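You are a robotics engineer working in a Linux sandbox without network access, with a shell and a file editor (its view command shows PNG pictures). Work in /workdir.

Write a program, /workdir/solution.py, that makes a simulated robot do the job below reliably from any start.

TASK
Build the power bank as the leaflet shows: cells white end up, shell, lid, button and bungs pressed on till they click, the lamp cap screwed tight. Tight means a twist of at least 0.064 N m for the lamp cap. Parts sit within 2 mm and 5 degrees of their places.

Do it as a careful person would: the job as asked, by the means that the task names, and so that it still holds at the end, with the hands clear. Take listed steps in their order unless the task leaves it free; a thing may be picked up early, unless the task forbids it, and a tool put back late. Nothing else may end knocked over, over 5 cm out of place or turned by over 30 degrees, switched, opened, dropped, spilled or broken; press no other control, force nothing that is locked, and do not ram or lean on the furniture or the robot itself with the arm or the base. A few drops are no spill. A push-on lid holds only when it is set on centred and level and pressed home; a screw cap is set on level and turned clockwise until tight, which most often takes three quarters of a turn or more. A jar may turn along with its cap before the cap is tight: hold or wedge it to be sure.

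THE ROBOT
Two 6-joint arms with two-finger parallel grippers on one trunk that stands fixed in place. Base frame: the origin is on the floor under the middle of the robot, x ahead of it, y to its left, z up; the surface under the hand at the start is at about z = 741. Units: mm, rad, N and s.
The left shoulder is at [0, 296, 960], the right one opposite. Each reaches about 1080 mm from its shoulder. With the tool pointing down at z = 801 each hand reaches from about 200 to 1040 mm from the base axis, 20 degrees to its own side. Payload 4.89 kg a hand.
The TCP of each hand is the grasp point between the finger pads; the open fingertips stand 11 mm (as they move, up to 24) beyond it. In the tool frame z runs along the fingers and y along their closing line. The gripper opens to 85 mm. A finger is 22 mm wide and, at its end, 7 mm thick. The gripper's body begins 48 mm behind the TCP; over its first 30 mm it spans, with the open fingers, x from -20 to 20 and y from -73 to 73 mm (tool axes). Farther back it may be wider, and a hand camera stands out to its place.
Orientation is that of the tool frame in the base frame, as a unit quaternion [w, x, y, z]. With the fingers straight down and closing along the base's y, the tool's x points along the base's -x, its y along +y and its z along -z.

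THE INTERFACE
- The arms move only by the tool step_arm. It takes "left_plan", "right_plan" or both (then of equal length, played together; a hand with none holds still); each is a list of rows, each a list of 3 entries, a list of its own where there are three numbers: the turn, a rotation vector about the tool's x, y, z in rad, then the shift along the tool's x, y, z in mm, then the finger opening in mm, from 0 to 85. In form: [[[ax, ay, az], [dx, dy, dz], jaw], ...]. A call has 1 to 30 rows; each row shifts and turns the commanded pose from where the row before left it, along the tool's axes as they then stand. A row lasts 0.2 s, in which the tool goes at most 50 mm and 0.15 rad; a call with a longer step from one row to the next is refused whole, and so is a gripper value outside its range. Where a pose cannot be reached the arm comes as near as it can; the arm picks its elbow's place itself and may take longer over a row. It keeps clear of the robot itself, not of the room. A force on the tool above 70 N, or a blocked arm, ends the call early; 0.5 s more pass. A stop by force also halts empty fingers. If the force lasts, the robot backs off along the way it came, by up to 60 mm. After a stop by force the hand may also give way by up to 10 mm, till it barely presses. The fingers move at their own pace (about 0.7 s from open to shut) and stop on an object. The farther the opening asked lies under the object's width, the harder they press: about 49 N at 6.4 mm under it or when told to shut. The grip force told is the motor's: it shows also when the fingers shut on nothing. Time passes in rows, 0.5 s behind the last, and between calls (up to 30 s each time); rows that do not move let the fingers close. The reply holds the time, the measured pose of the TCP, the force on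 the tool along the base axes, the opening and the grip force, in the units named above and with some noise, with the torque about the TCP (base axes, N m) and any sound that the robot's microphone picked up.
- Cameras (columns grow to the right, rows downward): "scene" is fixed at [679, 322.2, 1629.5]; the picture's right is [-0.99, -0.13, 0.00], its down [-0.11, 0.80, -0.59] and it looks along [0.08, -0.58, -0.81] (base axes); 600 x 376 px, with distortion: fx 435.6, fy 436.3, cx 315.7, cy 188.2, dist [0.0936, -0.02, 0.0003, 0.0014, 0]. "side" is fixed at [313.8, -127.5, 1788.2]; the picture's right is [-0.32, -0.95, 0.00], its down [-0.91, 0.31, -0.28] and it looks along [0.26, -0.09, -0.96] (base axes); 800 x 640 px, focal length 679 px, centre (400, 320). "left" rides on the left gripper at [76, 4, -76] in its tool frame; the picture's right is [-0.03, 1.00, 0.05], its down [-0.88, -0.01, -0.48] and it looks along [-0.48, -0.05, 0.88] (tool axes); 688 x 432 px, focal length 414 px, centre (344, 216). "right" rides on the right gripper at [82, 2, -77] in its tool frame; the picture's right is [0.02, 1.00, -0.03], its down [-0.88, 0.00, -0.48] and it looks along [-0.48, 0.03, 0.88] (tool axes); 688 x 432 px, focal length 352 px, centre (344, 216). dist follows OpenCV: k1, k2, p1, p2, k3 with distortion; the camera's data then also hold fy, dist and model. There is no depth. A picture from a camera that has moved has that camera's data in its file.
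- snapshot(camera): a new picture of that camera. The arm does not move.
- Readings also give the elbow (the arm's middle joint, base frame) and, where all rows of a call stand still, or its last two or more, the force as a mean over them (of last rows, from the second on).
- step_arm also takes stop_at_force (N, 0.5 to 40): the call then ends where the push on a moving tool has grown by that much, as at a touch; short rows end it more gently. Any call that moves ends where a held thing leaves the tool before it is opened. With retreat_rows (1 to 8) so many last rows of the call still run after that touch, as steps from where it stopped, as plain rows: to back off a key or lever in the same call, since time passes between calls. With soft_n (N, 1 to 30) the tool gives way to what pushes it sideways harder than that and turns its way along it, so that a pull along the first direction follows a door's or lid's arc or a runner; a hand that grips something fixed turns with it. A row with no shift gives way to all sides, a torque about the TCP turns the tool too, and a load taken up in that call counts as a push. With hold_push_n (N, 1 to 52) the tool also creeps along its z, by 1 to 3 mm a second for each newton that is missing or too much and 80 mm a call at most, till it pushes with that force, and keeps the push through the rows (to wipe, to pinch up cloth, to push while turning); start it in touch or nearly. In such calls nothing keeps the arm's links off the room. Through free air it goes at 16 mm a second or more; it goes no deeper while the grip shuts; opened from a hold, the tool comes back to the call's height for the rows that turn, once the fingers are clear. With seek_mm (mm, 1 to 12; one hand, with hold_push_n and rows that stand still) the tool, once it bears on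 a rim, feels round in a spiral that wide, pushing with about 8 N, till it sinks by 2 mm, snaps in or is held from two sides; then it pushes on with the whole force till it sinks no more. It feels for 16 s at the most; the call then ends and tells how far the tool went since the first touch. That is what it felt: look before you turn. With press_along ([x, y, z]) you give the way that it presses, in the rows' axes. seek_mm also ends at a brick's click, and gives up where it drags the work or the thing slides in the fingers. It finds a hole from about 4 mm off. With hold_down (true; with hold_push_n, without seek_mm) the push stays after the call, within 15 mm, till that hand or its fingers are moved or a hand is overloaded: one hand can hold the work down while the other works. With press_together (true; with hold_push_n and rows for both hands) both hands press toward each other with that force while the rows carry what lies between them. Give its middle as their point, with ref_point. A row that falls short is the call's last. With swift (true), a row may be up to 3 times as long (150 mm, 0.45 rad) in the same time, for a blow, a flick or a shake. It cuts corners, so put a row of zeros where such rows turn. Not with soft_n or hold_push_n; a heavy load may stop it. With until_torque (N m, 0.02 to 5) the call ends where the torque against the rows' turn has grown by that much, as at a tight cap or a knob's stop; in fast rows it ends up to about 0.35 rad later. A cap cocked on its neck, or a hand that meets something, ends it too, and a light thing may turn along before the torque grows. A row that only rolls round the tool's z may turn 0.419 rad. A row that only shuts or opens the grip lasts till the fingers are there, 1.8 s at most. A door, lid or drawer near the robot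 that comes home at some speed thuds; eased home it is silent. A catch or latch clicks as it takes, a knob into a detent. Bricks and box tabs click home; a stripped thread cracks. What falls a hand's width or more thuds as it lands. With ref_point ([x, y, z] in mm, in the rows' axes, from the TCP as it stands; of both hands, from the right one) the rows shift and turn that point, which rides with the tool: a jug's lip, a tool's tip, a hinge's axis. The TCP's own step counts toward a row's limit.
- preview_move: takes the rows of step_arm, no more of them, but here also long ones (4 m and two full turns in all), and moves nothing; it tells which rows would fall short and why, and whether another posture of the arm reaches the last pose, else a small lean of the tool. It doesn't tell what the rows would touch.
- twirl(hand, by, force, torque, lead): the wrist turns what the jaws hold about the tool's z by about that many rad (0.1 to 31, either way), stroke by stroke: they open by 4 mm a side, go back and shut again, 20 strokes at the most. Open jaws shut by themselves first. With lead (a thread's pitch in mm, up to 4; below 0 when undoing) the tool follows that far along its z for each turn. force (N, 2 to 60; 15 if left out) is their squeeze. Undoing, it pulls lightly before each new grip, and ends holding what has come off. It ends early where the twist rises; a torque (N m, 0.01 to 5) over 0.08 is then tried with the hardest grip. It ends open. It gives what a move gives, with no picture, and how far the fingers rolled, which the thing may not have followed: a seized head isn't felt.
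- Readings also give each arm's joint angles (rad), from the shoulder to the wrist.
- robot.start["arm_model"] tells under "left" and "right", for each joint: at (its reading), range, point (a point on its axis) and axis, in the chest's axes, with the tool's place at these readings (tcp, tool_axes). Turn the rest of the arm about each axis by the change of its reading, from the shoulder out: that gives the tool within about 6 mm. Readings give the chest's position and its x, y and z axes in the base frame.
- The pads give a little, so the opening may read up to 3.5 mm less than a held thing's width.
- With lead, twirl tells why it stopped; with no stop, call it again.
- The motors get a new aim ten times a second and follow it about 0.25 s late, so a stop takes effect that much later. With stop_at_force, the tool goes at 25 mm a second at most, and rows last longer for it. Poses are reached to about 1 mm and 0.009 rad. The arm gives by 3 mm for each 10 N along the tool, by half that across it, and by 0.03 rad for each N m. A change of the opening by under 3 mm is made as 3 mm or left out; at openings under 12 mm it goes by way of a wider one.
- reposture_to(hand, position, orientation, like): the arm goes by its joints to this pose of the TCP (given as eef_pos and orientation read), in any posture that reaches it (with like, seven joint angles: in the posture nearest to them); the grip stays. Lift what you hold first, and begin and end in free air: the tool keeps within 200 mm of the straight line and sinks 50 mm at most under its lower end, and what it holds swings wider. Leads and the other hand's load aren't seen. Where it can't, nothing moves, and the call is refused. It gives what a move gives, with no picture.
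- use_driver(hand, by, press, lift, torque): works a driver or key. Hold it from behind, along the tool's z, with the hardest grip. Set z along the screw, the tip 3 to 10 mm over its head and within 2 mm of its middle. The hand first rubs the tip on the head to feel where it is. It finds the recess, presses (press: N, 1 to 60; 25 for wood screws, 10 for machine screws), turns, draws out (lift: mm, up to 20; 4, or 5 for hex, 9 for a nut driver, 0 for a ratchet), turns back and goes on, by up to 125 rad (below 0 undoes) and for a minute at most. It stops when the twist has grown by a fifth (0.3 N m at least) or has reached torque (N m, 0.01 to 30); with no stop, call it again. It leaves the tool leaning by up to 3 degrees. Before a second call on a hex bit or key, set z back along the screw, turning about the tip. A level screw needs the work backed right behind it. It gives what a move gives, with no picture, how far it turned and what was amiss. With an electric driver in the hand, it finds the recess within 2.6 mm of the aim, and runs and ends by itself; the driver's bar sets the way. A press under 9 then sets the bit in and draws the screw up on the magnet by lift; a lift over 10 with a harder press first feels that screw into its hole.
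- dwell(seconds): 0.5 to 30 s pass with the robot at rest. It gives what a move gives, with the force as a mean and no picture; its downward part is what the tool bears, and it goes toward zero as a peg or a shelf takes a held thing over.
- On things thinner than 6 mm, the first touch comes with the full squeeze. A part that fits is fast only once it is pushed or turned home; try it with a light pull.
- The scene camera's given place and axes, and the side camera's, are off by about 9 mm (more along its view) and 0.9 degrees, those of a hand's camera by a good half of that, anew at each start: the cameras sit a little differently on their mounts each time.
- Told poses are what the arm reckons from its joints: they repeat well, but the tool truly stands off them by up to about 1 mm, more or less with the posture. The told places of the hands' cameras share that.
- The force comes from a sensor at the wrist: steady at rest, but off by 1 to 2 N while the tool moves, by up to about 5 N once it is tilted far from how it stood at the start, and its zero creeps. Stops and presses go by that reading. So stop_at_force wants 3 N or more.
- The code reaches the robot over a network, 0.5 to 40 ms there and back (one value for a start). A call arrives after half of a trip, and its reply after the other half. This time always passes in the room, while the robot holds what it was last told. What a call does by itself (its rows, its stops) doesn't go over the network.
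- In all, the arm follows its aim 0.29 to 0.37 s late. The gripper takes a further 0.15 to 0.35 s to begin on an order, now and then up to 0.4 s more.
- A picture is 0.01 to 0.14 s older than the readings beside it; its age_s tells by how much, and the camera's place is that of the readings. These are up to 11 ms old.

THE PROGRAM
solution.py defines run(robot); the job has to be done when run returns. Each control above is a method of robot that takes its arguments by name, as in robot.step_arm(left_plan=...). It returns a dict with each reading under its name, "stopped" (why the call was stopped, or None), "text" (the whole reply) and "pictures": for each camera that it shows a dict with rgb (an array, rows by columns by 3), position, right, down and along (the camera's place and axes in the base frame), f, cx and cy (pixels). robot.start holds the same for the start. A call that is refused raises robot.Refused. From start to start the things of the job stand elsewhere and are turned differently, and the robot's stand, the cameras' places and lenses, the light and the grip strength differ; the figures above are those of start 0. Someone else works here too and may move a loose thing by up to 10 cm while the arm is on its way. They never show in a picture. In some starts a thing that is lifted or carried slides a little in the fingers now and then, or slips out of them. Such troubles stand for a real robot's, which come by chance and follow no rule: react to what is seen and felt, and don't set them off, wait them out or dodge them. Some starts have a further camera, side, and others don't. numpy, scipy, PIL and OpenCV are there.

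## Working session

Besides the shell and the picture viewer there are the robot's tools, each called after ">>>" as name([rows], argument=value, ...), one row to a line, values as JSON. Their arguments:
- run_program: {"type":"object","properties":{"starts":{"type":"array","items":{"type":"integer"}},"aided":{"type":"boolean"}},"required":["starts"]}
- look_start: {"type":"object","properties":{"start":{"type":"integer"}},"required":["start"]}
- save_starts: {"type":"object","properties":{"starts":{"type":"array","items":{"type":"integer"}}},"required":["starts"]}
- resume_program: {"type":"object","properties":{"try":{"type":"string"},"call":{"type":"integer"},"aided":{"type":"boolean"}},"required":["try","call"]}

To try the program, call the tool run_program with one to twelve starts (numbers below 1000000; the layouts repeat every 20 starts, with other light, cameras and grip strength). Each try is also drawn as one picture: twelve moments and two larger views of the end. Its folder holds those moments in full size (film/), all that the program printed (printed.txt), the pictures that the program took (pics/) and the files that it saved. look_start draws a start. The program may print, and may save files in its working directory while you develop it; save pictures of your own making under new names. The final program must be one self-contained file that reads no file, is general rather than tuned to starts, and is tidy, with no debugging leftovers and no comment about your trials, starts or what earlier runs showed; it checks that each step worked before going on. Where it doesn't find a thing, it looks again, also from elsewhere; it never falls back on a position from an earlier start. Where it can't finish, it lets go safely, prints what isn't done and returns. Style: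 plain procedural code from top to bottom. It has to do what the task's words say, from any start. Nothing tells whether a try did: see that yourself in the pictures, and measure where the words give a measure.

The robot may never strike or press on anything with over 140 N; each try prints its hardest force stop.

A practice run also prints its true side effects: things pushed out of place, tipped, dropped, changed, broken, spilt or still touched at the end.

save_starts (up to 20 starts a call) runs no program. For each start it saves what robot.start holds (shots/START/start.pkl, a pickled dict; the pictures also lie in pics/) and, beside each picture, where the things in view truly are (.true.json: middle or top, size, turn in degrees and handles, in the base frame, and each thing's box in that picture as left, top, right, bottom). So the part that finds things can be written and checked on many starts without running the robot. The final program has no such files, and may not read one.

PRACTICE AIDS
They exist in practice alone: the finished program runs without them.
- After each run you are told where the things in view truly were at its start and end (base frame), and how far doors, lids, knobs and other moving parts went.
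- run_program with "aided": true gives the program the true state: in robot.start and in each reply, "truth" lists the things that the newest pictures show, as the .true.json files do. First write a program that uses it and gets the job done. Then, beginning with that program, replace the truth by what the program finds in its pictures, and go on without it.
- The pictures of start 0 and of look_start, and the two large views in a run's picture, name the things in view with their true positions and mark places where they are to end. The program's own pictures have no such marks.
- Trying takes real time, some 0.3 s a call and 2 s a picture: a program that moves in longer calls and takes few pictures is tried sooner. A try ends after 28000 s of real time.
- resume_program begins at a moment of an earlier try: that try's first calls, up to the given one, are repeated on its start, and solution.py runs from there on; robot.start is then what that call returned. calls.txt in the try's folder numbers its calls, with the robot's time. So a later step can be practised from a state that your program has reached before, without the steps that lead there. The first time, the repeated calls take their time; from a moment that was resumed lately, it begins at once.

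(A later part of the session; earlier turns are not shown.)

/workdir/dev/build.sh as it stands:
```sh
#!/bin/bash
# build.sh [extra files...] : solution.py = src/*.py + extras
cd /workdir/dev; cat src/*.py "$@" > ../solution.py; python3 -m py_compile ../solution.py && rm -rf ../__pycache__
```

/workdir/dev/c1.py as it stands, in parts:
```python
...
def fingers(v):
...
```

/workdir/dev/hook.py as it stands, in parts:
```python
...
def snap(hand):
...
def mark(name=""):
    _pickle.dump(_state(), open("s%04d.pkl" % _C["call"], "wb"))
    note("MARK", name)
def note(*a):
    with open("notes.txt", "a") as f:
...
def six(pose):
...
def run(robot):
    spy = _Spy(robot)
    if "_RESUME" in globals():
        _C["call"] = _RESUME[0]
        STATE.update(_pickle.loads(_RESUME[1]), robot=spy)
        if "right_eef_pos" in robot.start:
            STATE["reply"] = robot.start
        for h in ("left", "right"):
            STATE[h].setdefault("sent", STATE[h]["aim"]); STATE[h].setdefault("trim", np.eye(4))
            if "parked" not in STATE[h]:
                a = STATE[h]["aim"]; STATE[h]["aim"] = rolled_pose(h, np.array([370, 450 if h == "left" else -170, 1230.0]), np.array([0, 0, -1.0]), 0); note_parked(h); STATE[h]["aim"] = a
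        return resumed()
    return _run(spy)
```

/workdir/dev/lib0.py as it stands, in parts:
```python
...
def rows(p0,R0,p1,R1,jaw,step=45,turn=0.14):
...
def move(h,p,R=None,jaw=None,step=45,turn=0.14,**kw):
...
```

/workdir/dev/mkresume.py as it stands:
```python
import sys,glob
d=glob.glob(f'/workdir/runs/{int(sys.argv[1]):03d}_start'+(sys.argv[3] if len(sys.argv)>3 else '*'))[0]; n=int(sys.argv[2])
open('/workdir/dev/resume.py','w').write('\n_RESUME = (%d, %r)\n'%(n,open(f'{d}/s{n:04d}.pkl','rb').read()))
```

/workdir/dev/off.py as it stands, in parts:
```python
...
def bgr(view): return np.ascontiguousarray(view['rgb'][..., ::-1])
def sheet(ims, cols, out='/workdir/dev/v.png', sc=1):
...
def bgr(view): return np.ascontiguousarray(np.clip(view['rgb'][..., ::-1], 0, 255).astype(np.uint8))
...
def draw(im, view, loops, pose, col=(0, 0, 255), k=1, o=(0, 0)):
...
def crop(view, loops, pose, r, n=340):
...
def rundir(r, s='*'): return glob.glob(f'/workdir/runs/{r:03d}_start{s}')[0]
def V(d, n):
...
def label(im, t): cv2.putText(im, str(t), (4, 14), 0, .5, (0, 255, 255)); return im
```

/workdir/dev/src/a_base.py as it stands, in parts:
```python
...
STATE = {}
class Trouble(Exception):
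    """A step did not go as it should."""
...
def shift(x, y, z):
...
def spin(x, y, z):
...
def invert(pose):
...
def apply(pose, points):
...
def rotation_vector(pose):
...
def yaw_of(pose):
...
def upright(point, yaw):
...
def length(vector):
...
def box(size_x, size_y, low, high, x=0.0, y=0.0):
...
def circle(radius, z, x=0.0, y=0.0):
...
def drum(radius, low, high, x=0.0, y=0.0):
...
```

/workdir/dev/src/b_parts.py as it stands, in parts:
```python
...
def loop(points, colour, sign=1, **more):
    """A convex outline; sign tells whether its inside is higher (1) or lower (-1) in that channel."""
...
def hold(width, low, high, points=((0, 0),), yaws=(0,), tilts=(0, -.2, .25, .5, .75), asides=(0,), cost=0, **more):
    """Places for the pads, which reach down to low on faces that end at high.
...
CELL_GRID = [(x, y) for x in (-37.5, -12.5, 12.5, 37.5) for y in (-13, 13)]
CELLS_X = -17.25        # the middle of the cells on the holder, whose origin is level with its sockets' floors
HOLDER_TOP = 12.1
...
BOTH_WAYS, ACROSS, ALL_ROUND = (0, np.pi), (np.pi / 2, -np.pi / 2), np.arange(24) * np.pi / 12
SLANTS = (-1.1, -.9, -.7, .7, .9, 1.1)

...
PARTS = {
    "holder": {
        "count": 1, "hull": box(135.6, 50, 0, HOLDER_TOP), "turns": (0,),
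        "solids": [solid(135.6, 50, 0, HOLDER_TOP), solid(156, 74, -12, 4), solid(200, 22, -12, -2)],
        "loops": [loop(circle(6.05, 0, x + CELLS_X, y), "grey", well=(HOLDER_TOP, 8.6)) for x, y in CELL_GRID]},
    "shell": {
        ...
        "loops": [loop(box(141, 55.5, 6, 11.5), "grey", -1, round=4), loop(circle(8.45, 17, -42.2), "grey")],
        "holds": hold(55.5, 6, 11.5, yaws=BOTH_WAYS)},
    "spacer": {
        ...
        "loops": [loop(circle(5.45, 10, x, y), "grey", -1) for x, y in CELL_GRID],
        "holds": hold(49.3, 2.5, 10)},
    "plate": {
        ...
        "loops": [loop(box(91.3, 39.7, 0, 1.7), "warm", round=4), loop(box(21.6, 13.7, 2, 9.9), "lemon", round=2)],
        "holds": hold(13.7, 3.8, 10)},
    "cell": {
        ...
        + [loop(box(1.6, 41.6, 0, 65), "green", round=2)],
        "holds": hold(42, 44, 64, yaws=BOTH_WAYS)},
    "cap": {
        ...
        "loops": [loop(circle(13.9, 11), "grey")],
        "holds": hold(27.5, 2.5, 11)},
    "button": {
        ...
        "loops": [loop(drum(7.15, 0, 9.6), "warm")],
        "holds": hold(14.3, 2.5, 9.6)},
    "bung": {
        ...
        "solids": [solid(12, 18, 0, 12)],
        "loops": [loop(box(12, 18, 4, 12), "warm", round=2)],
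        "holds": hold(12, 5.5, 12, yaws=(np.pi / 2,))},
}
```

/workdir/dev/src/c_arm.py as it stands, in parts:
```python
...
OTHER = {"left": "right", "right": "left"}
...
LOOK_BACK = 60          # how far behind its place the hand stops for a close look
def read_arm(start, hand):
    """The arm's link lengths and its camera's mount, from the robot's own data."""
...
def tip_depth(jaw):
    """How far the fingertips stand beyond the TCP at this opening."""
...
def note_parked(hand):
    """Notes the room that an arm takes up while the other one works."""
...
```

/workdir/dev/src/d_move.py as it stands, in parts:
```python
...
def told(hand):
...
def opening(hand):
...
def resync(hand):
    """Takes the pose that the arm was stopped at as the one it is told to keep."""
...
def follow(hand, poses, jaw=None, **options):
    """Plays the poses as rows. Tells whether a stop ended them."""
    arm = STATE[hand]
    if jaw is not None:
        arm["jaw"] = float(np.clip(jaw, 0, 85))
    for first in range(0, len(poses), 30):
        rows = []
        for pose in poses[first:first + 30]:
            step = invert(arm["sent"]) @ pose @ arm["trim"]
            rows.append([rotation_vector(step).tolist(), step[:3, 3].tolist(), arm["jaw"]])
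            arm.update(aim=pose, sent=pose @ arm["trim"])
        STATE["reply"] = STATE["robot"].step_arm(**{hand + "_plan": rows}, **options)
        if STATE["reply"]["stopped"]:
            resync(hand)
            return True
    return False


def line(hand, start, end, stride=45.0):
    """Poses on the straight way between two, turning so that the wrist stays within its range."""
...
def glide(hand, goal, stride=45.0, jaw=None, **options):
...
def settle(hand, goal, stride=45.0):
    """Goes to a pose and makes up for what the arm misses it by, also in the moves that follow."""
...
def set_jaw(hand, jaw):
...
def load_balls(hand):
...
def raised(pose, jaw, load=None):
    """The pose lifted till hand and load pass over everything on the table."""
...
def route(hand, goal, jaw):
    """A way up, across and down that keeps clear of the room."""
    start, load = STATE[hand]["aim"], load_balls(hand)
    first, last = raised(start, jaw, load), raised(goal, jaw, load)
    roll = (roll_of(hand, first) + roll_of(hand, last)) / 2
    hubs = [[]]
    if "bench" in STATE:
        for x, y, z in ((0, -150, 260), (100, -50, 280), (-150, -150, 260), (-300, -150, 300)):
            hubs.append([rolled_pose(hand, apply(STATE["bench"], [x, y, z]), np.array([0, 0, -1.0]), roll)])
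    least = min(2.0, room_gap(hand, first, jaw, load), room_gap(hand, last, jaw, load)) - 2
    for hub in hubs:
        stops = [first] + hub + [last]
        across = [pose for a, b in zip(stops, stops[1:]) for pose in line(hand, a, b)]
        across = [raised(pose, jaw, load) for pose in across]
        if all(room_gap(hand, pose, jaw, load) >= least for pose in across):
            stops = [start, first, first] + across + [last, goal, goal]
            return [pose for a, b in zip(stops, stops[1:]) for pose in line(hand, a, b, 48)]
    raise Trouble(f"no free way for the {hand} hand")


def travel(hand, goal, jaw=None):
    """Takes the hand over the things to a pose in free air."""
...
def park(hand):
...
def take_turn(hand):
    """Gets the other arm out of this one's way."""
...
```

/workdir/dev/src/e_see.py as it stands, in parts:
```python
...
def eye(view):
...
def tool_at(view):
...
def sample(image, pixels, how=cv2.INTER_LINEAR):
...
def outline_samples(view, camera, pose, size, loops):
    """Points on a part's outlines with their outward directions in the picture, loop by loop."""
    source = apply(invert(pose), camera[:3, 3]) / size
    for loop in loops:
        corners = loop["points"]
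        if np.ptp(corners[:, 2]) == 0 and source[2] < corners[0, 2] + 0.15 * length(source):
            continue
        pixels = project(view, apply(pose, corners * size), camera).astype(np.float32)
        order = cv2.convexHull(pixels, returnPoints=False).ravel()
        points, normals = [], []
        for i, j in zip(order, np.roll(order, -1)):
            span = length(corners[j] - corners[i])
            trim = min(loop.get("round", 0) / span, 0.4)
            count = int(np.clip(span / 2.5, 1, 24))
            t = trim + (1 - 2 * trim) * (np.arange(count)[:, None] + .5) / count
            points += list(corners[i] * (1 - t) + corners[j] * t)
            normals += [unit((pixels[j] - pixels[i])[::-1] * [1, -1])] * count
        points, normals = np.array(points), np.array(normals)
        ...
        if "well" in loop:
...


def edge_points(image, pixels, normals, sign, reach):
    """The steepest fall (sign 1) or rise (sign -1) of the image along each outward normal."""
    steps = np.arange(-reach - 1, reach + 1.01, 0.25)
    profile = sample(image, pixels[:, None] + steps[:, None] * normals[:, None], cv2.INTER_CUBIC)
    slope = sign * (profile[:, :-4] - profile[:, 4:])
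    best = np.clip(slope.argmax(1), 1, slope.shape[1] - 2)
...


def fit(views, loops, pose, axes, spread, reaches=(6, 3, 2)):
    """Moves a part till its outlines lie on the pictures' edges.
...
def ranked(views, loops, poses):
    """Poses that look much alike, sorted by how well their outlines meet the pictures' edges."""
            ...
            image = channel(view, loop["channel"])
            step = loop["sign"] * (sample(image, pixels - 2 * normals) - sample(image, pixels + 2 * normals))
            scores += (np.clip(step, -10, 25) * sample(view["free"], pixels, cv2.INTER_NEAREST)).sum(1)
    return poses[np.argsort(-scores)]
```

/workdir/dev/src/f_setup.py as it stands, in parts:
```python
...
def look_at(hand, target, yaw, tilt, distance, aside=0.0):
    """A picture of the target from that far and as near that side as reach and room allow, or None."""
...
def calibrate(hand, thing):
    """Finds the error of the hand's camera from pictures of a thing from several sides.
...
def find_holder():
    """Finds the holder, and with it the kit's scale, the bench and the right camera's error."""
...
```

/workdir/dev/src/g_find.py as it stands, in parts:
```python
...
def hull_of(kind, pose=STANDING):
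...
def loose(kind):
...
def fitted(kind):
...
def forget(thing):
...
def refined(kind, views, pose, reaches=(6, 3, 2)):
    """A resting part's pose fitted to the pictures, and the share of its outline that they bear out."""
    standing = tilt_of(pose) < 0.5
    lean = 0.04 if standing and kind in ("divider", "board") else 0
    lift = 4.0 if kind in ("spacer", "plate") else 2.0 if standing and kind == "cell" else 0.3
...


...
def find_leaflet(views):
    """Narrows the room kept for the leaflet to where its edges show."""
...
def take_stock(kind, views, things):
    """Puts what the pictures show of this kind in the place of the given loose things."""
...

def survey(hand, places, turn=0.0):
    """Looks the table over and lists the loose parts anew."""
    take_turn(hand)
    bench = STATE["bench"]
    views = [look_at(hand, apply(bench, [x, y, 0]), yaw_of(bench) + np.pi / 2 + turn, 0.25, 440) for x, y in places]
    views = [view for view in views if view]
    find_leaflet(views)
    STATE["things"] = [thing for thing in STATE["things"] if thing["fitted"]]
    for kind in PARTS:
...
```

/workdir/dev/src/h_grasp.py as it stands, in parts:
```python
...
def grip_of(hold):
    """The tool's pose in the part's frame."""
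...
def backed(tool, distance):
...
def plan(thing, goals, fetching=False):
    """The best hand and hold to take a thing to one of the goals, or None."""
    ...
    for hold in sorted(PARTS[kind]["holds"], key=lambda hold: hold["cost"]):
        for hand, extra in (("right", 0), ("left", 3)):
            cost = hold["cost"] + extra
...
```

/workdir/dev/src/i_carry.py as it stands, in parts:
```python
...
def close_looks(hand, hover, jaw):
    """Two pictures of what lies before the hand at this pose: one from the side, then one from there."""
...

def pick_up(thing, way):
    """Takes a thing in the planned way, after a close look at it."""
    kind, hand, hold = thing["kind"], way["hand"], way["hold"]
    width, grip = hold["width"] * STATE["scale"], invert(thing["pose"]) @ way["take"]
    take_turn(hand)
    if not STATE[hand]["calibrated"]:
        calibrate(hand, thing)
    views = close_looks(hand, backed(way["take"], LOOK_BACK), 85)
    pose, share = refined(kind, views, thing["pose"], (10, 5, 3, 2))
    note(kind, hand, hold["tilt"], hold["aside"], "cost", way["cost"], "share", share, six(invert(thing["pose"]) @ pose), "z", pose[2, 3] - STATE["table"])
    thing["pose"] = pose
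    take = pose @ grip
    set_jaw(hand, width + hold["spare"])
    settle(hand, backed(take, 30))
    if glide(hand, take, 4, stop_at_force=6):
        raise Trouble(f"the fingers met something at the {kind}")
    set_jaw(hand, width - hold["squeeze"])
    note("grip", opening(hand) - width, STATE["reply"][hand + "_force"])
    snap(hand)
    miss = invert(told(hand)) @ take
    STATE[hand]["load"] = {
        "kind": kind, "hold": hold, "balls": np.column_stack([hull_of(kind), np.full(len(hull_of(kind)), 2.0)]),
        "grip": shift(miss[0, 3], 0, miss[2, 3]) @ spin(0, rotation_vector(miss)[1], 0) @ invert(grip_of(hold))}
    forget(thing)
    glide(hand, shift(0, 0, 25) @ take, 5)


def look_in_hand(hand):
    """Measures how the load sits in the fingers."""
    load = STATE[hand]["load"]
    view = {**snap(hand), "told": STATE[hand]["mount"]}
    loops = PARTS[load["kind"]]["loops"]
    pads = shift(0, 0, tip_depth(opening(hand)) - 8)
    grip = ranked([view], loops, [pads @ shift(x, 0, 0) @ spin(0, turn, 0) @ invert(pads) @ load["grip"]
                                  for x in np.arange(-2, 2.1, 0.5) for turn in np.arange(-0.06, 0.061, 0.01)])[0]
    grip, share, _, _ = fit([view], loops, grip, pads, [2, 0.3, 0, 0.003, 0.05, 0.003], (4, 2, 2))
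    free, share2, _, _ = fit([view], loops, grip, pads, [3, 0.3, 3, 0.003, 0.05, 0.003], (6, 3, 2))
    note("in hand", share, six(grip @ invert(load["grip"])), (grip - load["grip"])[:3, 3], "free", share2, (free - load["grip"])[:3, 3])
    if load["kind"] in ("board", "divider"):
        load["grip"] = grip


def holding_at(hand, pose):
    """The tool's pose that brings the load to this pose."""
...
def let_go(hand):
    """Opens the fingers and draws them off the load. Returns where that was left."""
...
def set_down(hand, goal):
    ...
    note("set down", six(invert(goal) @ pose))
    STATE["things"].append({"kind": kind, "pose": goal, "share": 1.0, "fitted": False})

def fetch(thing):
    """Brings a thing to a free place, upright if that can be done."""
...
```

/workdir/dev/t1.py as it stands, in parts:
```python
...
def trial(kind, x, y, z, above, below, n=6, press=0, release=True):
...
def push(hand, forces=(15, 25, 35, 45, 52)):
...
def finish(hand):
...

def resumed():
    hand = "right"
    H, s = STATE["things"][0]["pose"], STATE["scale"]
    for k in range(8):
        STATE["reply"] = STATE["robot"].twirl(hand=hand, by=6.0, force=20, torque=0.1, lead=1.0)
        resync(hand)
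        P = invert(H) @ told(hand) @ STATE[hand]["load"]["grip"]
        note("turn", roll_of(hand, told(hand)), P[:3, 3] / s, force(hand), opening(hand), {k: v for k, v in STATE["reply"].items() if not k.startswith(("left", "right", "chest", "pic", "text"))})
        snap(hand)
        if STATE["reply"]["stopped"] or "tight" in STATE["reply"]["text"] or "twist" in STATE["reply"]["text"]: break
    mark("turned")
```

```bash
cd /workdir/dev; python3 - <<'E'
p='src/b_parts.py'; t=open(p).read()
t=t.replace('hold(12, 5.5, 12, yaws=(np.pi / 2,))','hold(12, 6.5, 12, yaws=ACROSS[:1], asides=(0, -3, 3)) + hold(18, 5, 12, fetch=True)')
t=t.replace('hold(27.5, 2.5, 11)','hold(27.7, 3.5, 11)').replace('hold(14.3, 2.5, 9.6)','hold(14.8, 3, 9.6)').replace('hold(13.7, 3.8, 10)','hold(14, 3.8, 10)').replace('hold(55.5, 6, 11.5','hold(55, 6, 11.5').replace('hold(49.3, 2.5','hold(49, 2.5').replace('hold(42, 44, 64','hold(41.6, 44, 64')
open(p,'w').write(t)
t=open('t1.py').read()
t=t[:t.index('def resumed')]+'''def resumed():
    hand = "right"
    H, s = STATE["things"][0]["pose"], STATE["scale"]
    at = told(hand)
    finish(hand)
    for y in (-12, 12):
        hand = trial("bung", 56, y, 81.5, 7, 4, n=4, release=False)
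        push(hand, (6, 10, 15, 25, 35)); finish(hand)
    travel(hand, backed(at, 30), 45); settle(hand, at, 5)
    for q in (.1, .13, .16, .2, .25, .3, .4, .5, .7):
        STATE["reply"] = STATE["robot"].twirl(hand=hand, by=3.0, force=20, torque=q, lead=1.0)
        resync(hand)
        note("turn", q, {k: v for k, v in STATE["reply"].items() if not k.startswith(("left", "right", "chest", "pic", "text"))})
        if STATE["reply"].get("heard"): break
'''
open('t1.py','w').write(t)
E
python3 mkresume.py 22 556; ./build.sh t1.py hook.py resume.py
```

```text
(no output)
```

>>> resume_program(try="022_start21", call=556)

```text
start 21: the program ran to its end; ended at 1280 s after 126 calls; force stops 0; side effects: none; picture: runs/023_start21/film.png
truly, at the start (base frame, mm): purple cell middle [625.0, 54.0, 781.0], turned -103.0 degrees; purple cell middle [854.0, -33.0, 781.0], turned -28.0 degrees; purple cell middle [734.0, -16.0, 785.0], turned -18.0 degrees; purple cell middle [778.0, -26.0, 785.0], turned -121.0 degrees; purple cell middle [724.0, -59.0, 785.0], turned 6.0 degrees; purple cell middle [768.0, -69.0, 785.0], turned -63.0 degrees; purple cell middle [638.0, -153.0, 781.0], turned -92.0 degrees; purple cell middle [710.0, -167.0, 781.0], turned 79.0 degrees; fibre divider middle [892.0, -131.0, 784.0], turned -106.0 degrees; charging board middle [879.0, -176.0, 790.0], turned -106.0 degrees; cell spacer middle [942.0, -21.0, 754.0], turned 114.0 degrees; contact plate middle [842.0, -282.0, 762.0], turned -98.0 degrees; case shell middle [834.0, -431.0, 775.0], turned -88.0 degrees; case lid middle [747.0, -608.0, 755.0], turned 67.0 degrees; lamp cap middle [648.0, -389.0, 754.0], turned 43.0 degrees; button cap middle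 [503.0, -506.0, 751.0], turned -89.0 degrees
truly, at the end (base frame, mm): case shell middle [753.0, -286.0, 802.0], turned -100.0 degrees; case lid middle [753.0, -286.0, 848.0], turned -100.0 degrees; lamp cap middle [760.0, -241.0, 860.0], turned -155.0 degrees; button cap middle [752.0, -291.0, 857.0], turned -56.0 degrees; port bung middle [730.0, -344.0, 854.0], turned -100.0 degrees; case bottom middle [753.0, -286.0, 762.0], turned -100.0 degrees; plate rest middle [842.0, -282.0, 751.0], turned -90.0 degrees; board stand middle [885.0, -154.0, 754.0], turned -106.0 degrees; cell stand middle [751.0, -43.0, 754.0], turned -103.0 degrees; leaflet middle [1023.0, -383.0, 876.0], turned -102.0 degrees; plug stand middle [639.0, -555.0, 750.0], turned -137.0 degrees; star knob middle [914.0, 86.0, 755.0], turned -114.0 degrees; pressure plate middle [823.0, 117.0, 750.0], turned 36.0 degrees; star knob middle [1003.0, 98.0, 755.0], turned -135.0 degrees
```

```bash
cd /workdir/runs/023_start21; cut -c1-220 notes.txt; ls v* | tr '\n' ' '
```

```text
563 placed 0.92 [-41.68   0.46  85.95   0.7   -0.4  124.4 ]
563 MARK cap
565 free [   0.03  -75.   -200.      0.1  -100.   -200.      0.1   -75.   -220.  ]
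569 bung right 0.5 0 cost 4.56 share 0.78 [0.2 1.2 0.7 0.  0.  4.2] z 0.67
578 grip -0.98 [1.1, 1.0, 0.8]
582 in hand 1.0 [ 4.1  0.   0.1  0.  -7.1 -0. ] [ 0.47  0.   -1.42] free 1.0 [ 0.29  0.   -1.28]
586 set down [-0.3 -0.3  0.8  0.1  0.1  0.2]
588 free [   0.25 -125.   -220.      0.25 -125.   -180.      0.3  -125.   -240.  ]
592 bung right 0 0 cost 0.62 share 0.75 [0.1 0.5 0.2 0.  0.  1.5] z 0.67
597 grip -0.68 [0.7, 0.1, 0.8]
601 in hand 0.86 [ 0.6 -0.   0.  -0.  -1.   0. ] [ 0.04  0.   -0.  ] free 0.86 [ 0.05  0.01 -0.02]
605 set down [0.3 0.4 0.6 0.1 0.1 0. ]
609 bung right 0 0 cost 0.92 share 0.77 [-0.4  0.4 -0.   0.   0.   0.8] z -0.0
615 grip -0.68 [0.3, 0.2, 0.5]
619 in hand 0.0 [-1.  -0.   0.  -0.   1.7 -0. ] [-0.05  0.    0.01] free 0.0 [-0.05  0.    0.01]
620 hover miss [-0.1  0.2  0.4  0.1 -0.1  0.1]
622 down True [-0.4  0.1 -4.4  0.1  0.   0.1] z 85.56 [0.7 0.  0.3]
623 MARK down bung
624 push 6 [ 56.37 -11.46  85.02   0.1   -0.1   -0.1 ] [-0.9 -0.1  6.6] {'stopped': None, 'time_s': 1090.6}
625 push 10 [ 56.47 -11.18  84.56   0.2   -0.2   -0.1 ] [-1.3 -0.4 11. ] {'stopped': None, 'time_s': 1092.4}
626 push 15 [ 56.19 -11.46  84.47   0.3   -0.1   -0.1 ] [ 0.  -0.3 14.4] {'stopped': None, 'time_s': 1094.2}
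627 push 25 [ 56.28 -11.09  80.96   0.2   -0.2   -0.1 ] [-3.3  0.1 20.7] {'stopped': None, 'time_s': 1096.0, 'heard': 'snap'}
635 placed 1.0 [ 55.54 -11.46  82.8    1.1    3.    -0.9 ]
635 MARK bung
639 bung right 0 0 cost 0.92 share 0.7 [-0.3  0.1  0.3  0.   0.  -1.1] z 0.25
644 grip -0.68 [0.4, 0.3, 0.6]
648 in hand 0.0 [-2.3 -0.   0.  -0.   2.9  0. ] [-0.81  0.   -0.03] free 0.0 [-0.81  0.   -0.03]
649 hover miss [0.1 0.2 0.7 0.3 0.1 0.3]
651 down True [-0.2  0.2 -5.   0.3  0.1  0.3] z 86.16 [0.  0.2 1.5]
652 MARK down bung
653 push 6 [56.1  12.11 85.67 -0.1  -0.3  -0.3 ] [-0.8  0.   6.8] {'stopped': None, 'time_s': 1132.5}
654 push 10 [56.1  12.38 85.3  -0.   -0.3  -0.3 ] [-1.2  0.2 10.1] {'stopped': None, 'time_s': 1134.2}
655 push 15 [55.91 12.66 84.74  0.2  -0.3  -0.3 ] [ 0.1 -0.1 14.6] {'stopped': None, 'time_s': 1136.0}
656 push 25 [56.1  12.94 81.05  0.2  -0.2  -0.3 ] [-1.8 -0.4 23.5] {'stopped': None, 'time_s': 1137.8, 'heard': 'snap'}
664 placed 0.98 [55.45 12.75 82.71  1.2   3.4  -1.  ]
664 MARK bung
674 turn 0.1 {'stopped': 'the twist at the wrist rose to the torque asked for', 'time_s': 1174.7, 'fingers rolled': 0.017, 'strokes': 2}
675 turn 0.13 {'stopped': 'the twist at the wrist rose to the torque asked for', 'time_s': 1187.7, 'fingers rolled': 0.017, 'strokes': 2}
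676 turn 0.16 {'stopped': 'the twist at the wrist rose to the torque asked for', 'time_s': 1200.6, 'fingers rolled': 0.017, 'strokes': 2}
677 turn 0.2 {'stopped': 'the twist at the wrist rose to the torque asked for', 'time_s': 1213.3, 'fingers rolled': 0.017, 'strokes': 2}
678 turn 0.25 {'stopped': 'the twist at the wrist rose to the torque asked for', 'time_s': 1226.4, 'fingers rolled': 0.017, 'strokes': 2}
679 turn 0.3 {'stopped': 'the twist at the wrist rose to the torque asked for', 'time_s': 1239.8, 'fingers rolled': 0.122, 'strokes': 2}
680 turn 0.4 {'stopped': 'the twist at the wrist rose to the torque asked for', 'time_s': 1252.6, 'fingers rolled': 0.017, 'strokes': 2}
681 turn 0.5 {'stopped': 'the twist at the wrist rose to the torque asked for', 'time_s': 1265.5, 'fingers rolled': 0.122, 'strokes': 2}
682 turn 0.7 {'stopped': 'the twist at the wrist rose to the torque asked for', 'time_s': 1280.2, 'fingers rolled': 0.611, 'strokes': 2}
v0557.pkl v0561.pkl v0563.pkl v0565.pkl v0567.pkl v0569.pkl v0579.pkl v0582.pkl v0588.pkl v0590.pkl v0592.pkl v0598.pkl v0601.pkl v0607.pkl v0609.pkl v0616.pkl v0619.pkl v0621.pkl v0623.pkl v0628.pkl v0633.pkl v0635.pkl v0637.pkl v0639.pkl v0645.pkl v0648.pkl v0650.pkl v0652.pkl v0657.pkl v0662.pkl v0664.pkl 
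```

```bash
cd /workdir/dev
cat > q.py <<'E'
exec(open('off.py').read())
ims=[]
for r,n in ((21,504),(21,515),(21,534),(21,537),(23,579),(23,582),(23,601),(23,619),(23,623),(23,628)):
    v=V(rundir(r),n); h=v['hand']; ld=STATE[h]['load']; im=bgr(v)
    if ld: draw(im,v,PARTS[ld['kind']]['loops'],tool_at(v)@ld['grip'])
    ims.append(label(cv2.resize(im[170:370,244:444],(280,280),interpolation=cv2.INTER_CUBIC),n))
for n in (569,609,639):
    v=V(rundir(23),n); p=min(loose('bung'),key=lambda t:length(t['pose'][:2,3]-tool_at(v)[:2,3]))['pose']; p,_=refined('bung',[V(rundir(23),n-2),v],p); ims.append(crop(v,PARTS['bung']['loops'],p,40,280))
for n in (662,664):
    v=V(rundir(23),n); p=STATE['things'][0]['pose']@shift(*np.array([56,12.5,82])*STATE['scale']); ims.append(crop(v,PARTS['bung']['loops'],p,70,280))
sheet(ims,5)
E
python3 q.py
```

```text
(no output)
```

View /workdir/dev/v.png

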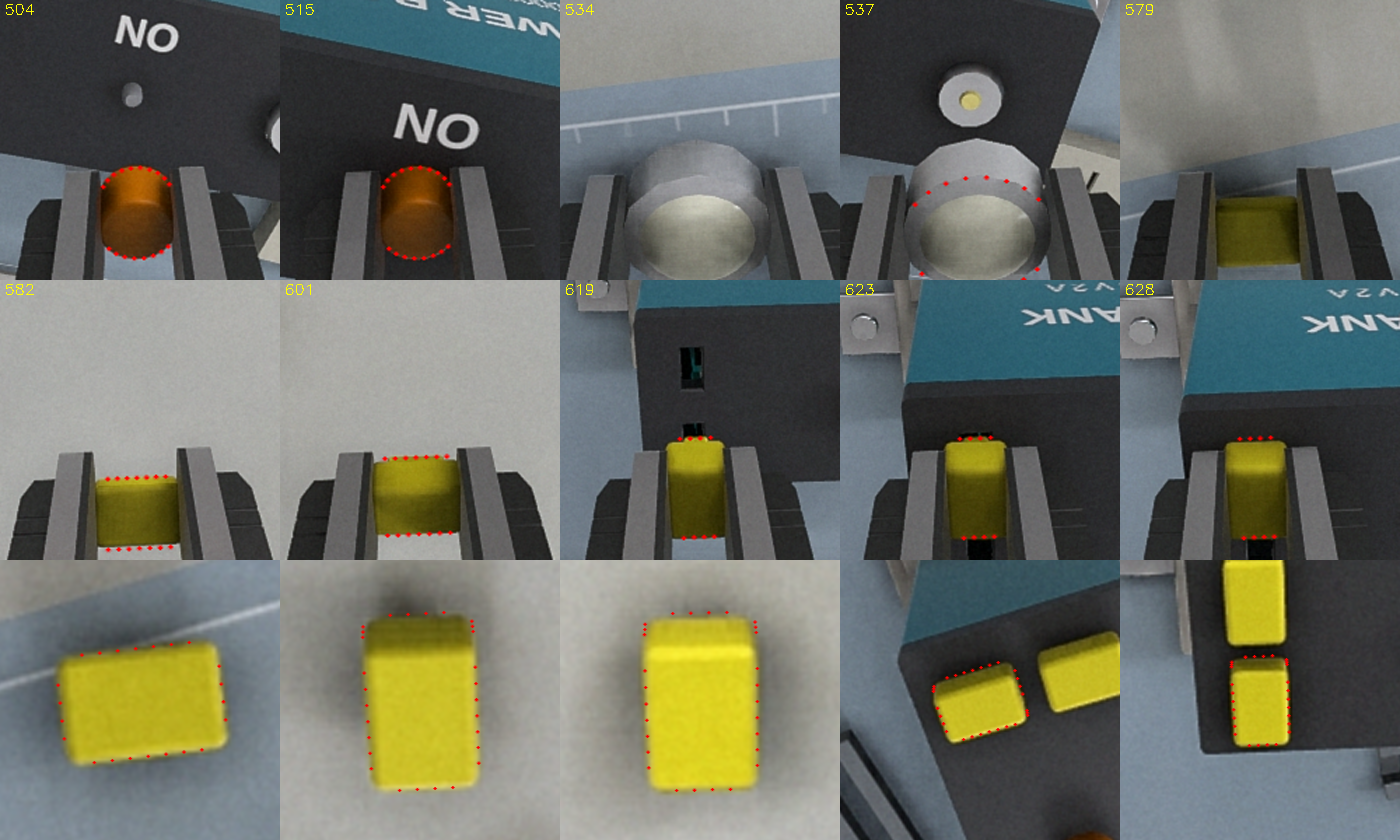

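```bash
cd /workdir/dev; python3 - <<'E'
p='src/b_parts.py'; t=open(p).read()
t=t.rstrip()+'''


def step(kind, base, place, entry, seated, push, finish=None):
    """A part's place on its base; how far above it the part can first touch, and lies when it has gone in;
    the force that guides it in; how it is made fast."""
    return {"kind": kind, "base": base, "place": place, "entry": entry, "seated": seated, "push": push, "finish": finish}


STEPS = [step("cell", "holder", (x + CELLS_X, y, 0), HOLDER_TOP, 4, 10) for x, y in CELL_GRID] + [
    step("divider", "holder", (38, 0, 0), HOLDER_TOP, 4, 5),
    step("board", "holder", (56, 0, 0), HOLDER_TOP, 4, 8),
    step("spacer", "holder", (CELLS_X, 0, 57), 8, 2.5, 8),
    step("plate", "spacer", (0, 0, 10), 6, 2.5, 6),
    step("shell", "holder", (0, 0, 0), 74, 4, 10, "click"),
    step("lid", "shell", (0, 0, 74), 6, 3.5, 8, "click"),
    step("button", "lid", (5, 0, 12), 4.5, 2.8, 4, "click"),
    step("cap", "lid", (-42, 0, 15.5), 1.5, 1, 3, "screw"),
    step("bung", "lid", (56, -12, 7.7), 4, 6, 4, "click"),
    step("bung", "lid", (56, 12, 7.7), 4, 6, 4, "click")]


'''
t=t.replace('''"loops": [loop(box(12, 18, 4, 12), "warm", round=2)],''','''"loops": [loop(box(11.6, 17.4, 4.3, 11.8), "warm", round=2)],''')
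t=t.replace('hold(12, 6.5, 12','hold(11.4, 6.5, 12').replace('hold(18, 5, 12','hold(17.4, 5, 12')
t=t.replace('''        "holds": hold(27.7''','''        "held": [loop(drum(13.9, 0, 11), "grey", 0), loop(circle(13.9, 11), "grey", 0)],
        "holds": hold(27.7''')
t=t.replace('''        "holds": hold(49, 2.5''','''        "held": [loop(circle(5.45, 10, x, y), "grey", 0) for x, y in CELL_GRID]
        + [loop(box(99, 49, 0, 10), "grey", 0, round=4)],
        "holds": hold(49, 2.5''')
open(p,'w').write(t)

p='src/e_see.py'; t=open(p).read()
t=t.replace('int(np.clip(span / 2.5, 1, 24))','int(np.clip(max(span / 2.5, length(pixels[j] - pixels[i]) / 5), 1, 24))')
t=t.replace('''    slope = sign * (profile[:, :-4] - profile[:, 4:])''','''    slope = signed(profile[:, :-4] - profile[:, 4:], sign)''')
t=t.replace('''step = loop["sign"] * (sample(image, pixels - 2 * normals) - sample(image, pixels + 2 * normals))
            scores += (np.clip(step,''','''fall = signed(sample(image, pixels - 2 * normals) - sample(image, pixels + 2 * normals), loop["sign"])
            scores += (np.clip(fall,''')
t=t.replace('''def edge_points(''','''def signed(fall, sign):
    return sign * fall if sign else np.abs(fall)


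def edge_points(''').replace('The steepest fall (sign 1) or rise (sign -1) of','The steepest fall (sign 1), rise (sign -1) or either (sign 0) of')
open(p,'w').write(t)

p='src/d_move.py'; t=open(p).read()
t=t.replace('''step = invert(arm["sent"]) @ pose @ arm["trim"]
            rows.append([rotation_vector(step).tolist(), step[:3, 3].tolist(), arm["jaw"]])''','''move = invert(arm["sent"]) @ pose @ arm["trim"]
            rows.append([rotation_vector(move).tolist(), move[:3, 3].tolist(), arm["jaw"]])''')
t=t.replace('''        if STATE["reply"]["stopped"]:
            resync(hand)
            return True
    return False
''','''        stopped = bool(STATE["reply"]["stopped"])
        if stopped or "hold_push_n" in options:
            resync(hand)
        if arm["load"] and opening(hand) < arm["load"]["least"]:
            kind, arm["load"] = arm["load"]["kind"], None
            raise Trouble(f"the {kind} slipped out of the fingers")
        if stopped:
            return True
    return False
''')
t=t.replace("line(hand, a, b, 48)","line(hand, a, b)")
open(p,'w').write(t)

p='src/h_grasp.py'; t=open(p).read()
t=t.replace('''        for hand, extra in (("right", 0), ("left", 3)):''','''        for hand, extra in (("right", 0), ("left", 3 if fetching or kind in CARDS else np.inf)):''')
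open(p,'w').write(t)
p='src/b_parts.py'; t=open(p).read()
t=t.replace('SLANTS = (','CARDS = ("divider", "board")\nSLANTS = (')
open(p,'w').write(t)
p='src/g_find.py'; t=open(p).read()
t=t.replace('in ("divider", "board")','in CARDS')
t=t.replace('''def survey(hand, places, turn=0.0):
    """Looks the table over and lists the loose parts anew."""
    take_turn(hand)
    bench = STATE["bench"]
    views = [look_at(hand, apply(bench, [x, y, 0]), yaw_of(bench) + np.pi / 2 + turn, 0.25, 440) for x, y in places]
    views = [view for view in views if view]
    find_leaflet(views)
''','''def survey(hand, turn=0.0, nudge=0.0):
    """Looks the table over and lists the loose parts anew."""
    take_turn(hand)
    bench = STATE["bench"]
    views = [look_at(hand, apply(bench, [x + nudge, y + nudge / 2, 0]), yaw_of(bench) + np.pi / 2 + turn, 0.25, 440)
             for x, y in ((-310, -170), (-310, 150), (-30, 150), (250, 150), (250, -170), (-30, -170))]
    views = [view for view in views if view]
    if not turn:
        find_leaflet(views)
''')
open(p,'w').write(t)

p='src/i_carry.py'; t=open(p).read()
old=t[t.index('def pick_up('):t.index('def holding_at(')]
t=t.replace(old,'''def pick_up(thing, way):
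    """Takes a thing in the planned way, after a close look at it."""
    kind, hand, hold = thing["kind"], way["hand"], way["hold"]
    width, grip = hold["width"] * STATE["scale"], invert(thing["pose"]) @ way["take"]
    views = close_looks(hand, backed(way["take"], LOOK_BACK), 85)
    pose, _ = refined(kind, views, thing["pose"], (10, 5, 3, 2))
    share = refined(kind, views[-1:], pose, (2,))[1]
    note(kind, hand, hold["tilt"], hold["aside"], "cost", way["cost"], "share", share, six(invert(thing["pose"]) @ pose), "z", pose[2, 3] - STATE["table"])
    take = pose @ grip
    if share < 0.35:
        take_stock(kind, views[-1:], [thing])
        raise Trouble(f"the {kind} is not where it was seen")
    thing["pose"] = pose
    if length(take[:3, 3] - way["take"][:3, 3]) > 5:
        raise Trouble(f"the {kind} lies otherwise than it seemed")
    set_jaw(hand, width + hold["spare"])
    settle(hand, backed(take, 30))
    if glide(hand, take, 4, stop_at_force=6):
        raise Trouble(f"the fingers met something at the {kind}")
    set_jaw(hand, width - hold["squeeze"])
    note("grip", opening(hand) - width, STATE["reply"][hand + "_force"])
    least = (width + STATE[hand]["jaw"]) / 2
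    if not max(least, width - 3.5) < opening(hand) < width + 2.5:
        set_jaw(hand, width + hold["spare"])
        raise Trouble(f"the fingers did not get the {kind}")
    snap(hand)
    miss = invert(told(hand)) @ take
    STATE[hand]["load"] = {
        "kind": kind, "hold": hold, "least": least,
        "balls": np.column_stack([hull_of(kind), np.full(len(hull_of(kind)), 2.0)]),
        "grip": shift(miss[0, 3], 0, miss[2, 3]) @ spin(0, rotation_vector(miss)[1], 0) @ invert(grip_of(hold))}
    forget(thing)
    glide(hand, shift(0, 0, 25) @ take, 5)


def look_in_hand(hand):
    """Measures how the load sits in the fingers."""
    load = STATE[hand]["load"]
    view = {**snap(hand), "told": STATE[hand]["mount"]}
    loops = PARTS[load["kind"]].get("held", PARTS[load["kind"]]["loops"])
    pads = shift(0, 0, tip_depth(opening(hand)) - 8)
    grip = ranked([view], loops, [pads @ shift(x, 0, 0) @ spin(0, turn, 0) @ invert(pads) @ load["grip"]
                                  for x in np.arange(-2, 2.1, 0.5) for turn in np.arange(-0.06, 0.061, 0.01)])[0]
    grip, share, _, _ = fit([view], loops, grip, pads, [2, 0.3, 0, 0.003, 0.05, 0.003], (4, 2, 2))
    free, share2, _, _ = fit([view], loops, grip, pads, [3, 0.3, 3, 0.003, 0.05, 0.003], (12, 6, 3, 2))
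    note("in hand", share, (grip - load["grip"])[:3, 3], "free", share2, (free - load["grip"])[:3, 3], six(free @ invert(load["grip"]))[4])
    if load["kind"] in CARDS:
        load["grip"] = grip
    if length((free - load["grip"])[:3, 3]) > 2.2 and share2 > 0.6:
        load["grip"] = free


''')
t=t.replace('''    pick_up(thing, way)
    set_down''','''    make_ready(way["hand"], thing)
    pick_up(thing, way)
    set_down''')
t=t.replace('''def pick_up(''','''def make_ready(hand, thing):
    take_turn(hand)
    if not STATE[hand]["calibrated"]:
        calibrate(hand, thing)


def pick_up(''')
open(p,'w').write(t)
E
cat > src/j_build.py <<'E'
# ---------------------------------------------------------------- building

def goal_of(step):
    """Where the step's part belongs: on its base as that was seen, squared with the holder."""
    base, holder = fitted(step["base"])[0]["pose"], fitted("holder")[0]["pose"]
    return upright(base[:3, 3], yaw_of(holder)) @ shift(*np.multiply(step["place"], STATE["scale"]))


def left_reckoning(hover):
    """How far off the right arm's reckoning the left arm finds the work."""
    cell = fitted("cell")[-1]["pose"]
    views = close_looks("left", hover, 85)
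    pose, share, _, _ = fit(views, PARTS["cell"]["loops"][1:], cell, cell, [3, 3, 3], (9, 4, 2))
    note("left", share, (pose - cell)[:3, 3])
    if share < 0.6:
        raise Trouble("the left camera does not make out the cells")
    return pose @ invert(cell)


def height_over(hand, goal):
    return ((told(hand) @ STATE[hand]["load"]["grip"])[2, 3] - goal[2, 3]) / STATE["scale"]


def press(hand, forces):
    """Pushes straight down, harder and harder. Tells whether it clicked."""
    for force in forces:
        aim = STATE[hand]["aim"]
        follow(hand, [aim] * 6, hold_push_n=force, press_along=(-aim[2, :3]).tolist())
        note("press", force, STATE["reply"][hand + "_force"], STATE["reply"].get("heard"))
        if clicked():
            return True
    return False


def clicked():
    return any(word in str(STATE["reply"].get("heard")) for word in ("snap", "click"))


def insert(hand, step, goal):
    """Lowers the load into its place, feeling round for it if it stands up on something."""
    entry = step["entry"] * STATE["scale"] + 3
    travel(hand, holding_at(hand, shift(0, 0, entry + 30) @ goal))
    for x, y in ((0, 0), (0, 0), (1.2, 0), (-1.2, 0), (0, 1.2), (0, -1.2), (2.4, 0), (-2.4, 0)):
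        look_in_hand(hand)
        put = holding_at(hand, goal)
        put = shift(*(x * np.cross(put[:3, 1], [0, 0, -1]) + y * put[:3, 1])) @ put
        settle(hand, shift(0, 0, entry) @ put, 8)
        glide(hand, shift(0, 0, -3 - step["push"] / 3) @ put, 1.2, stop_at_force=step["push"])
        note("down", x, y, height_over(hand, goal), STATE["reply"].get("heard"))
        if height_over(hand, goal) < step["seated"]:
            if step["finish"] != "click" or clicked() or press(hand, (15, 25, 35, 45)):
                note("in", height_over(hand, goal))
                return
        glide(hand, shift(0, 0, entry + 10) @ put, 5)
    raise Trouble(f"the {step['kind']} does not go in")


def screw(hand):
    """Turns the cap till the wrist feels it tight."""
    for _ in range(3):
        STATE["reply"] = STATE["robot"].twirl(hand=hand, by=15.0, force=25, torque=0.16, lead=1.0)
        resync(hand)
        note("twirl", STATE["reply"]["fingers rolled"], STATE["reply"]["stopped"])
        if STATE["reply"]["stopped"]:
            return
    raise Trouble("the cap does not get tight")


def inspect(hand, kind, goal):
    """Looks whether the part sits at its goal. Returns its pose as seen."""
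    views = close_looks(hand, backed(STATE[hand]["aim"], 25), 85)
    loops = PARTS[kind].get("held", PARTS[kind]["loops"])[kind == "cell":]
    if kind in CARDS:
        start = ranked(views, loops, [goal @ spin(0, lean, 0) for lean in np.arange(-0.07, 0.071, 0.005)])[0]
        pose, share, _, _ = fit(views, loops, start, goal, [0.3, 1, 2, 0, 0.03, 0.02])
    else:
        pose, share, _, _ = fit(views, loops, goal, goal, [2, 2, 2, 0, 0, 0.03])
    note("SEEN", kind, share, six(invert(goal) @ pose))
    return pose


def choose(kind, goal):
    """The loose part that is best to take, and the way to take it straight to the goal, if there is one."""
    for turn, nudge in ((0.5, 40), (-0.5, -40), (1.2, 0)):
        if not loose(kind):
            survey("right", turn, nudge)
    if not loose(kind):
        raise Trouble(f"no loose {kind} is to be seen")
    options = [(plan(thing, [(goal, 0)]), thing) for thing in loose(kind)]
    way, thing = min(options, key=lambda option: option[0]["cost"] if option[0] else np.inf)
    return thing, way


def fit_part(step):
    """One go at a step. Tells whether the part is now in place, not just brought nearer."""
    kind = step["kind"]
    thing, way = choose(kind, goal_of(step))
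    if way is None or way["cost"] > 7 and kind not in CARDS and not thing.get("fetched"):
        fetch(thing)
        return False
    hand, offset = way["hand"], np.eye(4)
    make_ready(hand, thing)
    if hand == "left":
        offset = left_reckoning(backed(way["goal"] @ grip_of(way["hold"]), LOOK_BACK))
    pick_up(thing, way)
    insert(hand, step, offset @ way["goal"])
    if step["finish"] == "screw":
        screw(hand)
    let_go(hand)
    pose = invert(offset) @ inspect(hand, kind, offset @ way["goal"])
    pose[2, 3] = way["goal"][2, 3]
    STATE["things"].append({"kind": kind, "pose": pose, "fitted": True})
    return True


def clear_hands():
    """Puts down what a hand still holds, and draws the hands up."""
    for hand in OTHER:
        arm = STATE[hand]
        if arm["load"]:
            glide(hand, raised(arm["aim"], arm["jaw"], load_balls(hand)), 10)
            raise RuntimeError("holding")
        elif raised(arm["aim"], 85)[2, 3] > arm["aim"][2, 3] + 1:
            glide(hand, backed(arm["aim"], 45), 9)


def carry_out(step):
    for _ in range(7):
        try:
            if fit_part(step):
                return
        except Trouble as trouble:
            print(trouble)
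            note("TROUBLE", trouble, STATE["reply"]["stopped"], STATE["reply"].get("heard"))
            mark()
            clear_hands()
    raise Trouble(f"the {step['kind']} could not be fitted")


def build():
    try:
        for step in STEPS[sum(thing["fitted"] for thing in STATE["things"]) - 1:]:
            mark()
            carry_out(step)
    except Trouble as trouble:
        print("not done:", trouble)
    for hand in OTHER:
        park(hand)


def run(robot):
    STATE.update(robot=robot, reply=robot.start, table=741.0, scale=1.0)
    for hand in OTHER:
        STATE[hand] = read_arm(robot.start, hand)
        note_parked(hand)
    for hand in OTHER:
        park(hand)
    find_holder()
    survey("right")
    note({k: len(loose(k)) for k in PARTS if len(loose(k)) != PARTS[k]["count"]}, STATE["scale"], STATE["table"])
    build()
E
python3 - <<'E'
p='/workdir/dev/src/i_carry.py'; t=open(p).read()
t=t.replace('"pose": goal, "share": 1.0, "fitted": False}','"pose": goal, "fitted": False, "fetched": True}')
open(p,'w').write(t)
p='/workdir/dev/hook.py'; t=open(p).read()
t=t.replace('''    note("MARK", name)
''','')
t=t.replace("return resumed()",'return globals().get("resumed", build)()')
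open(p,'w').write(t)
E
./build.sh hook.py
```

```text
(no output)
```

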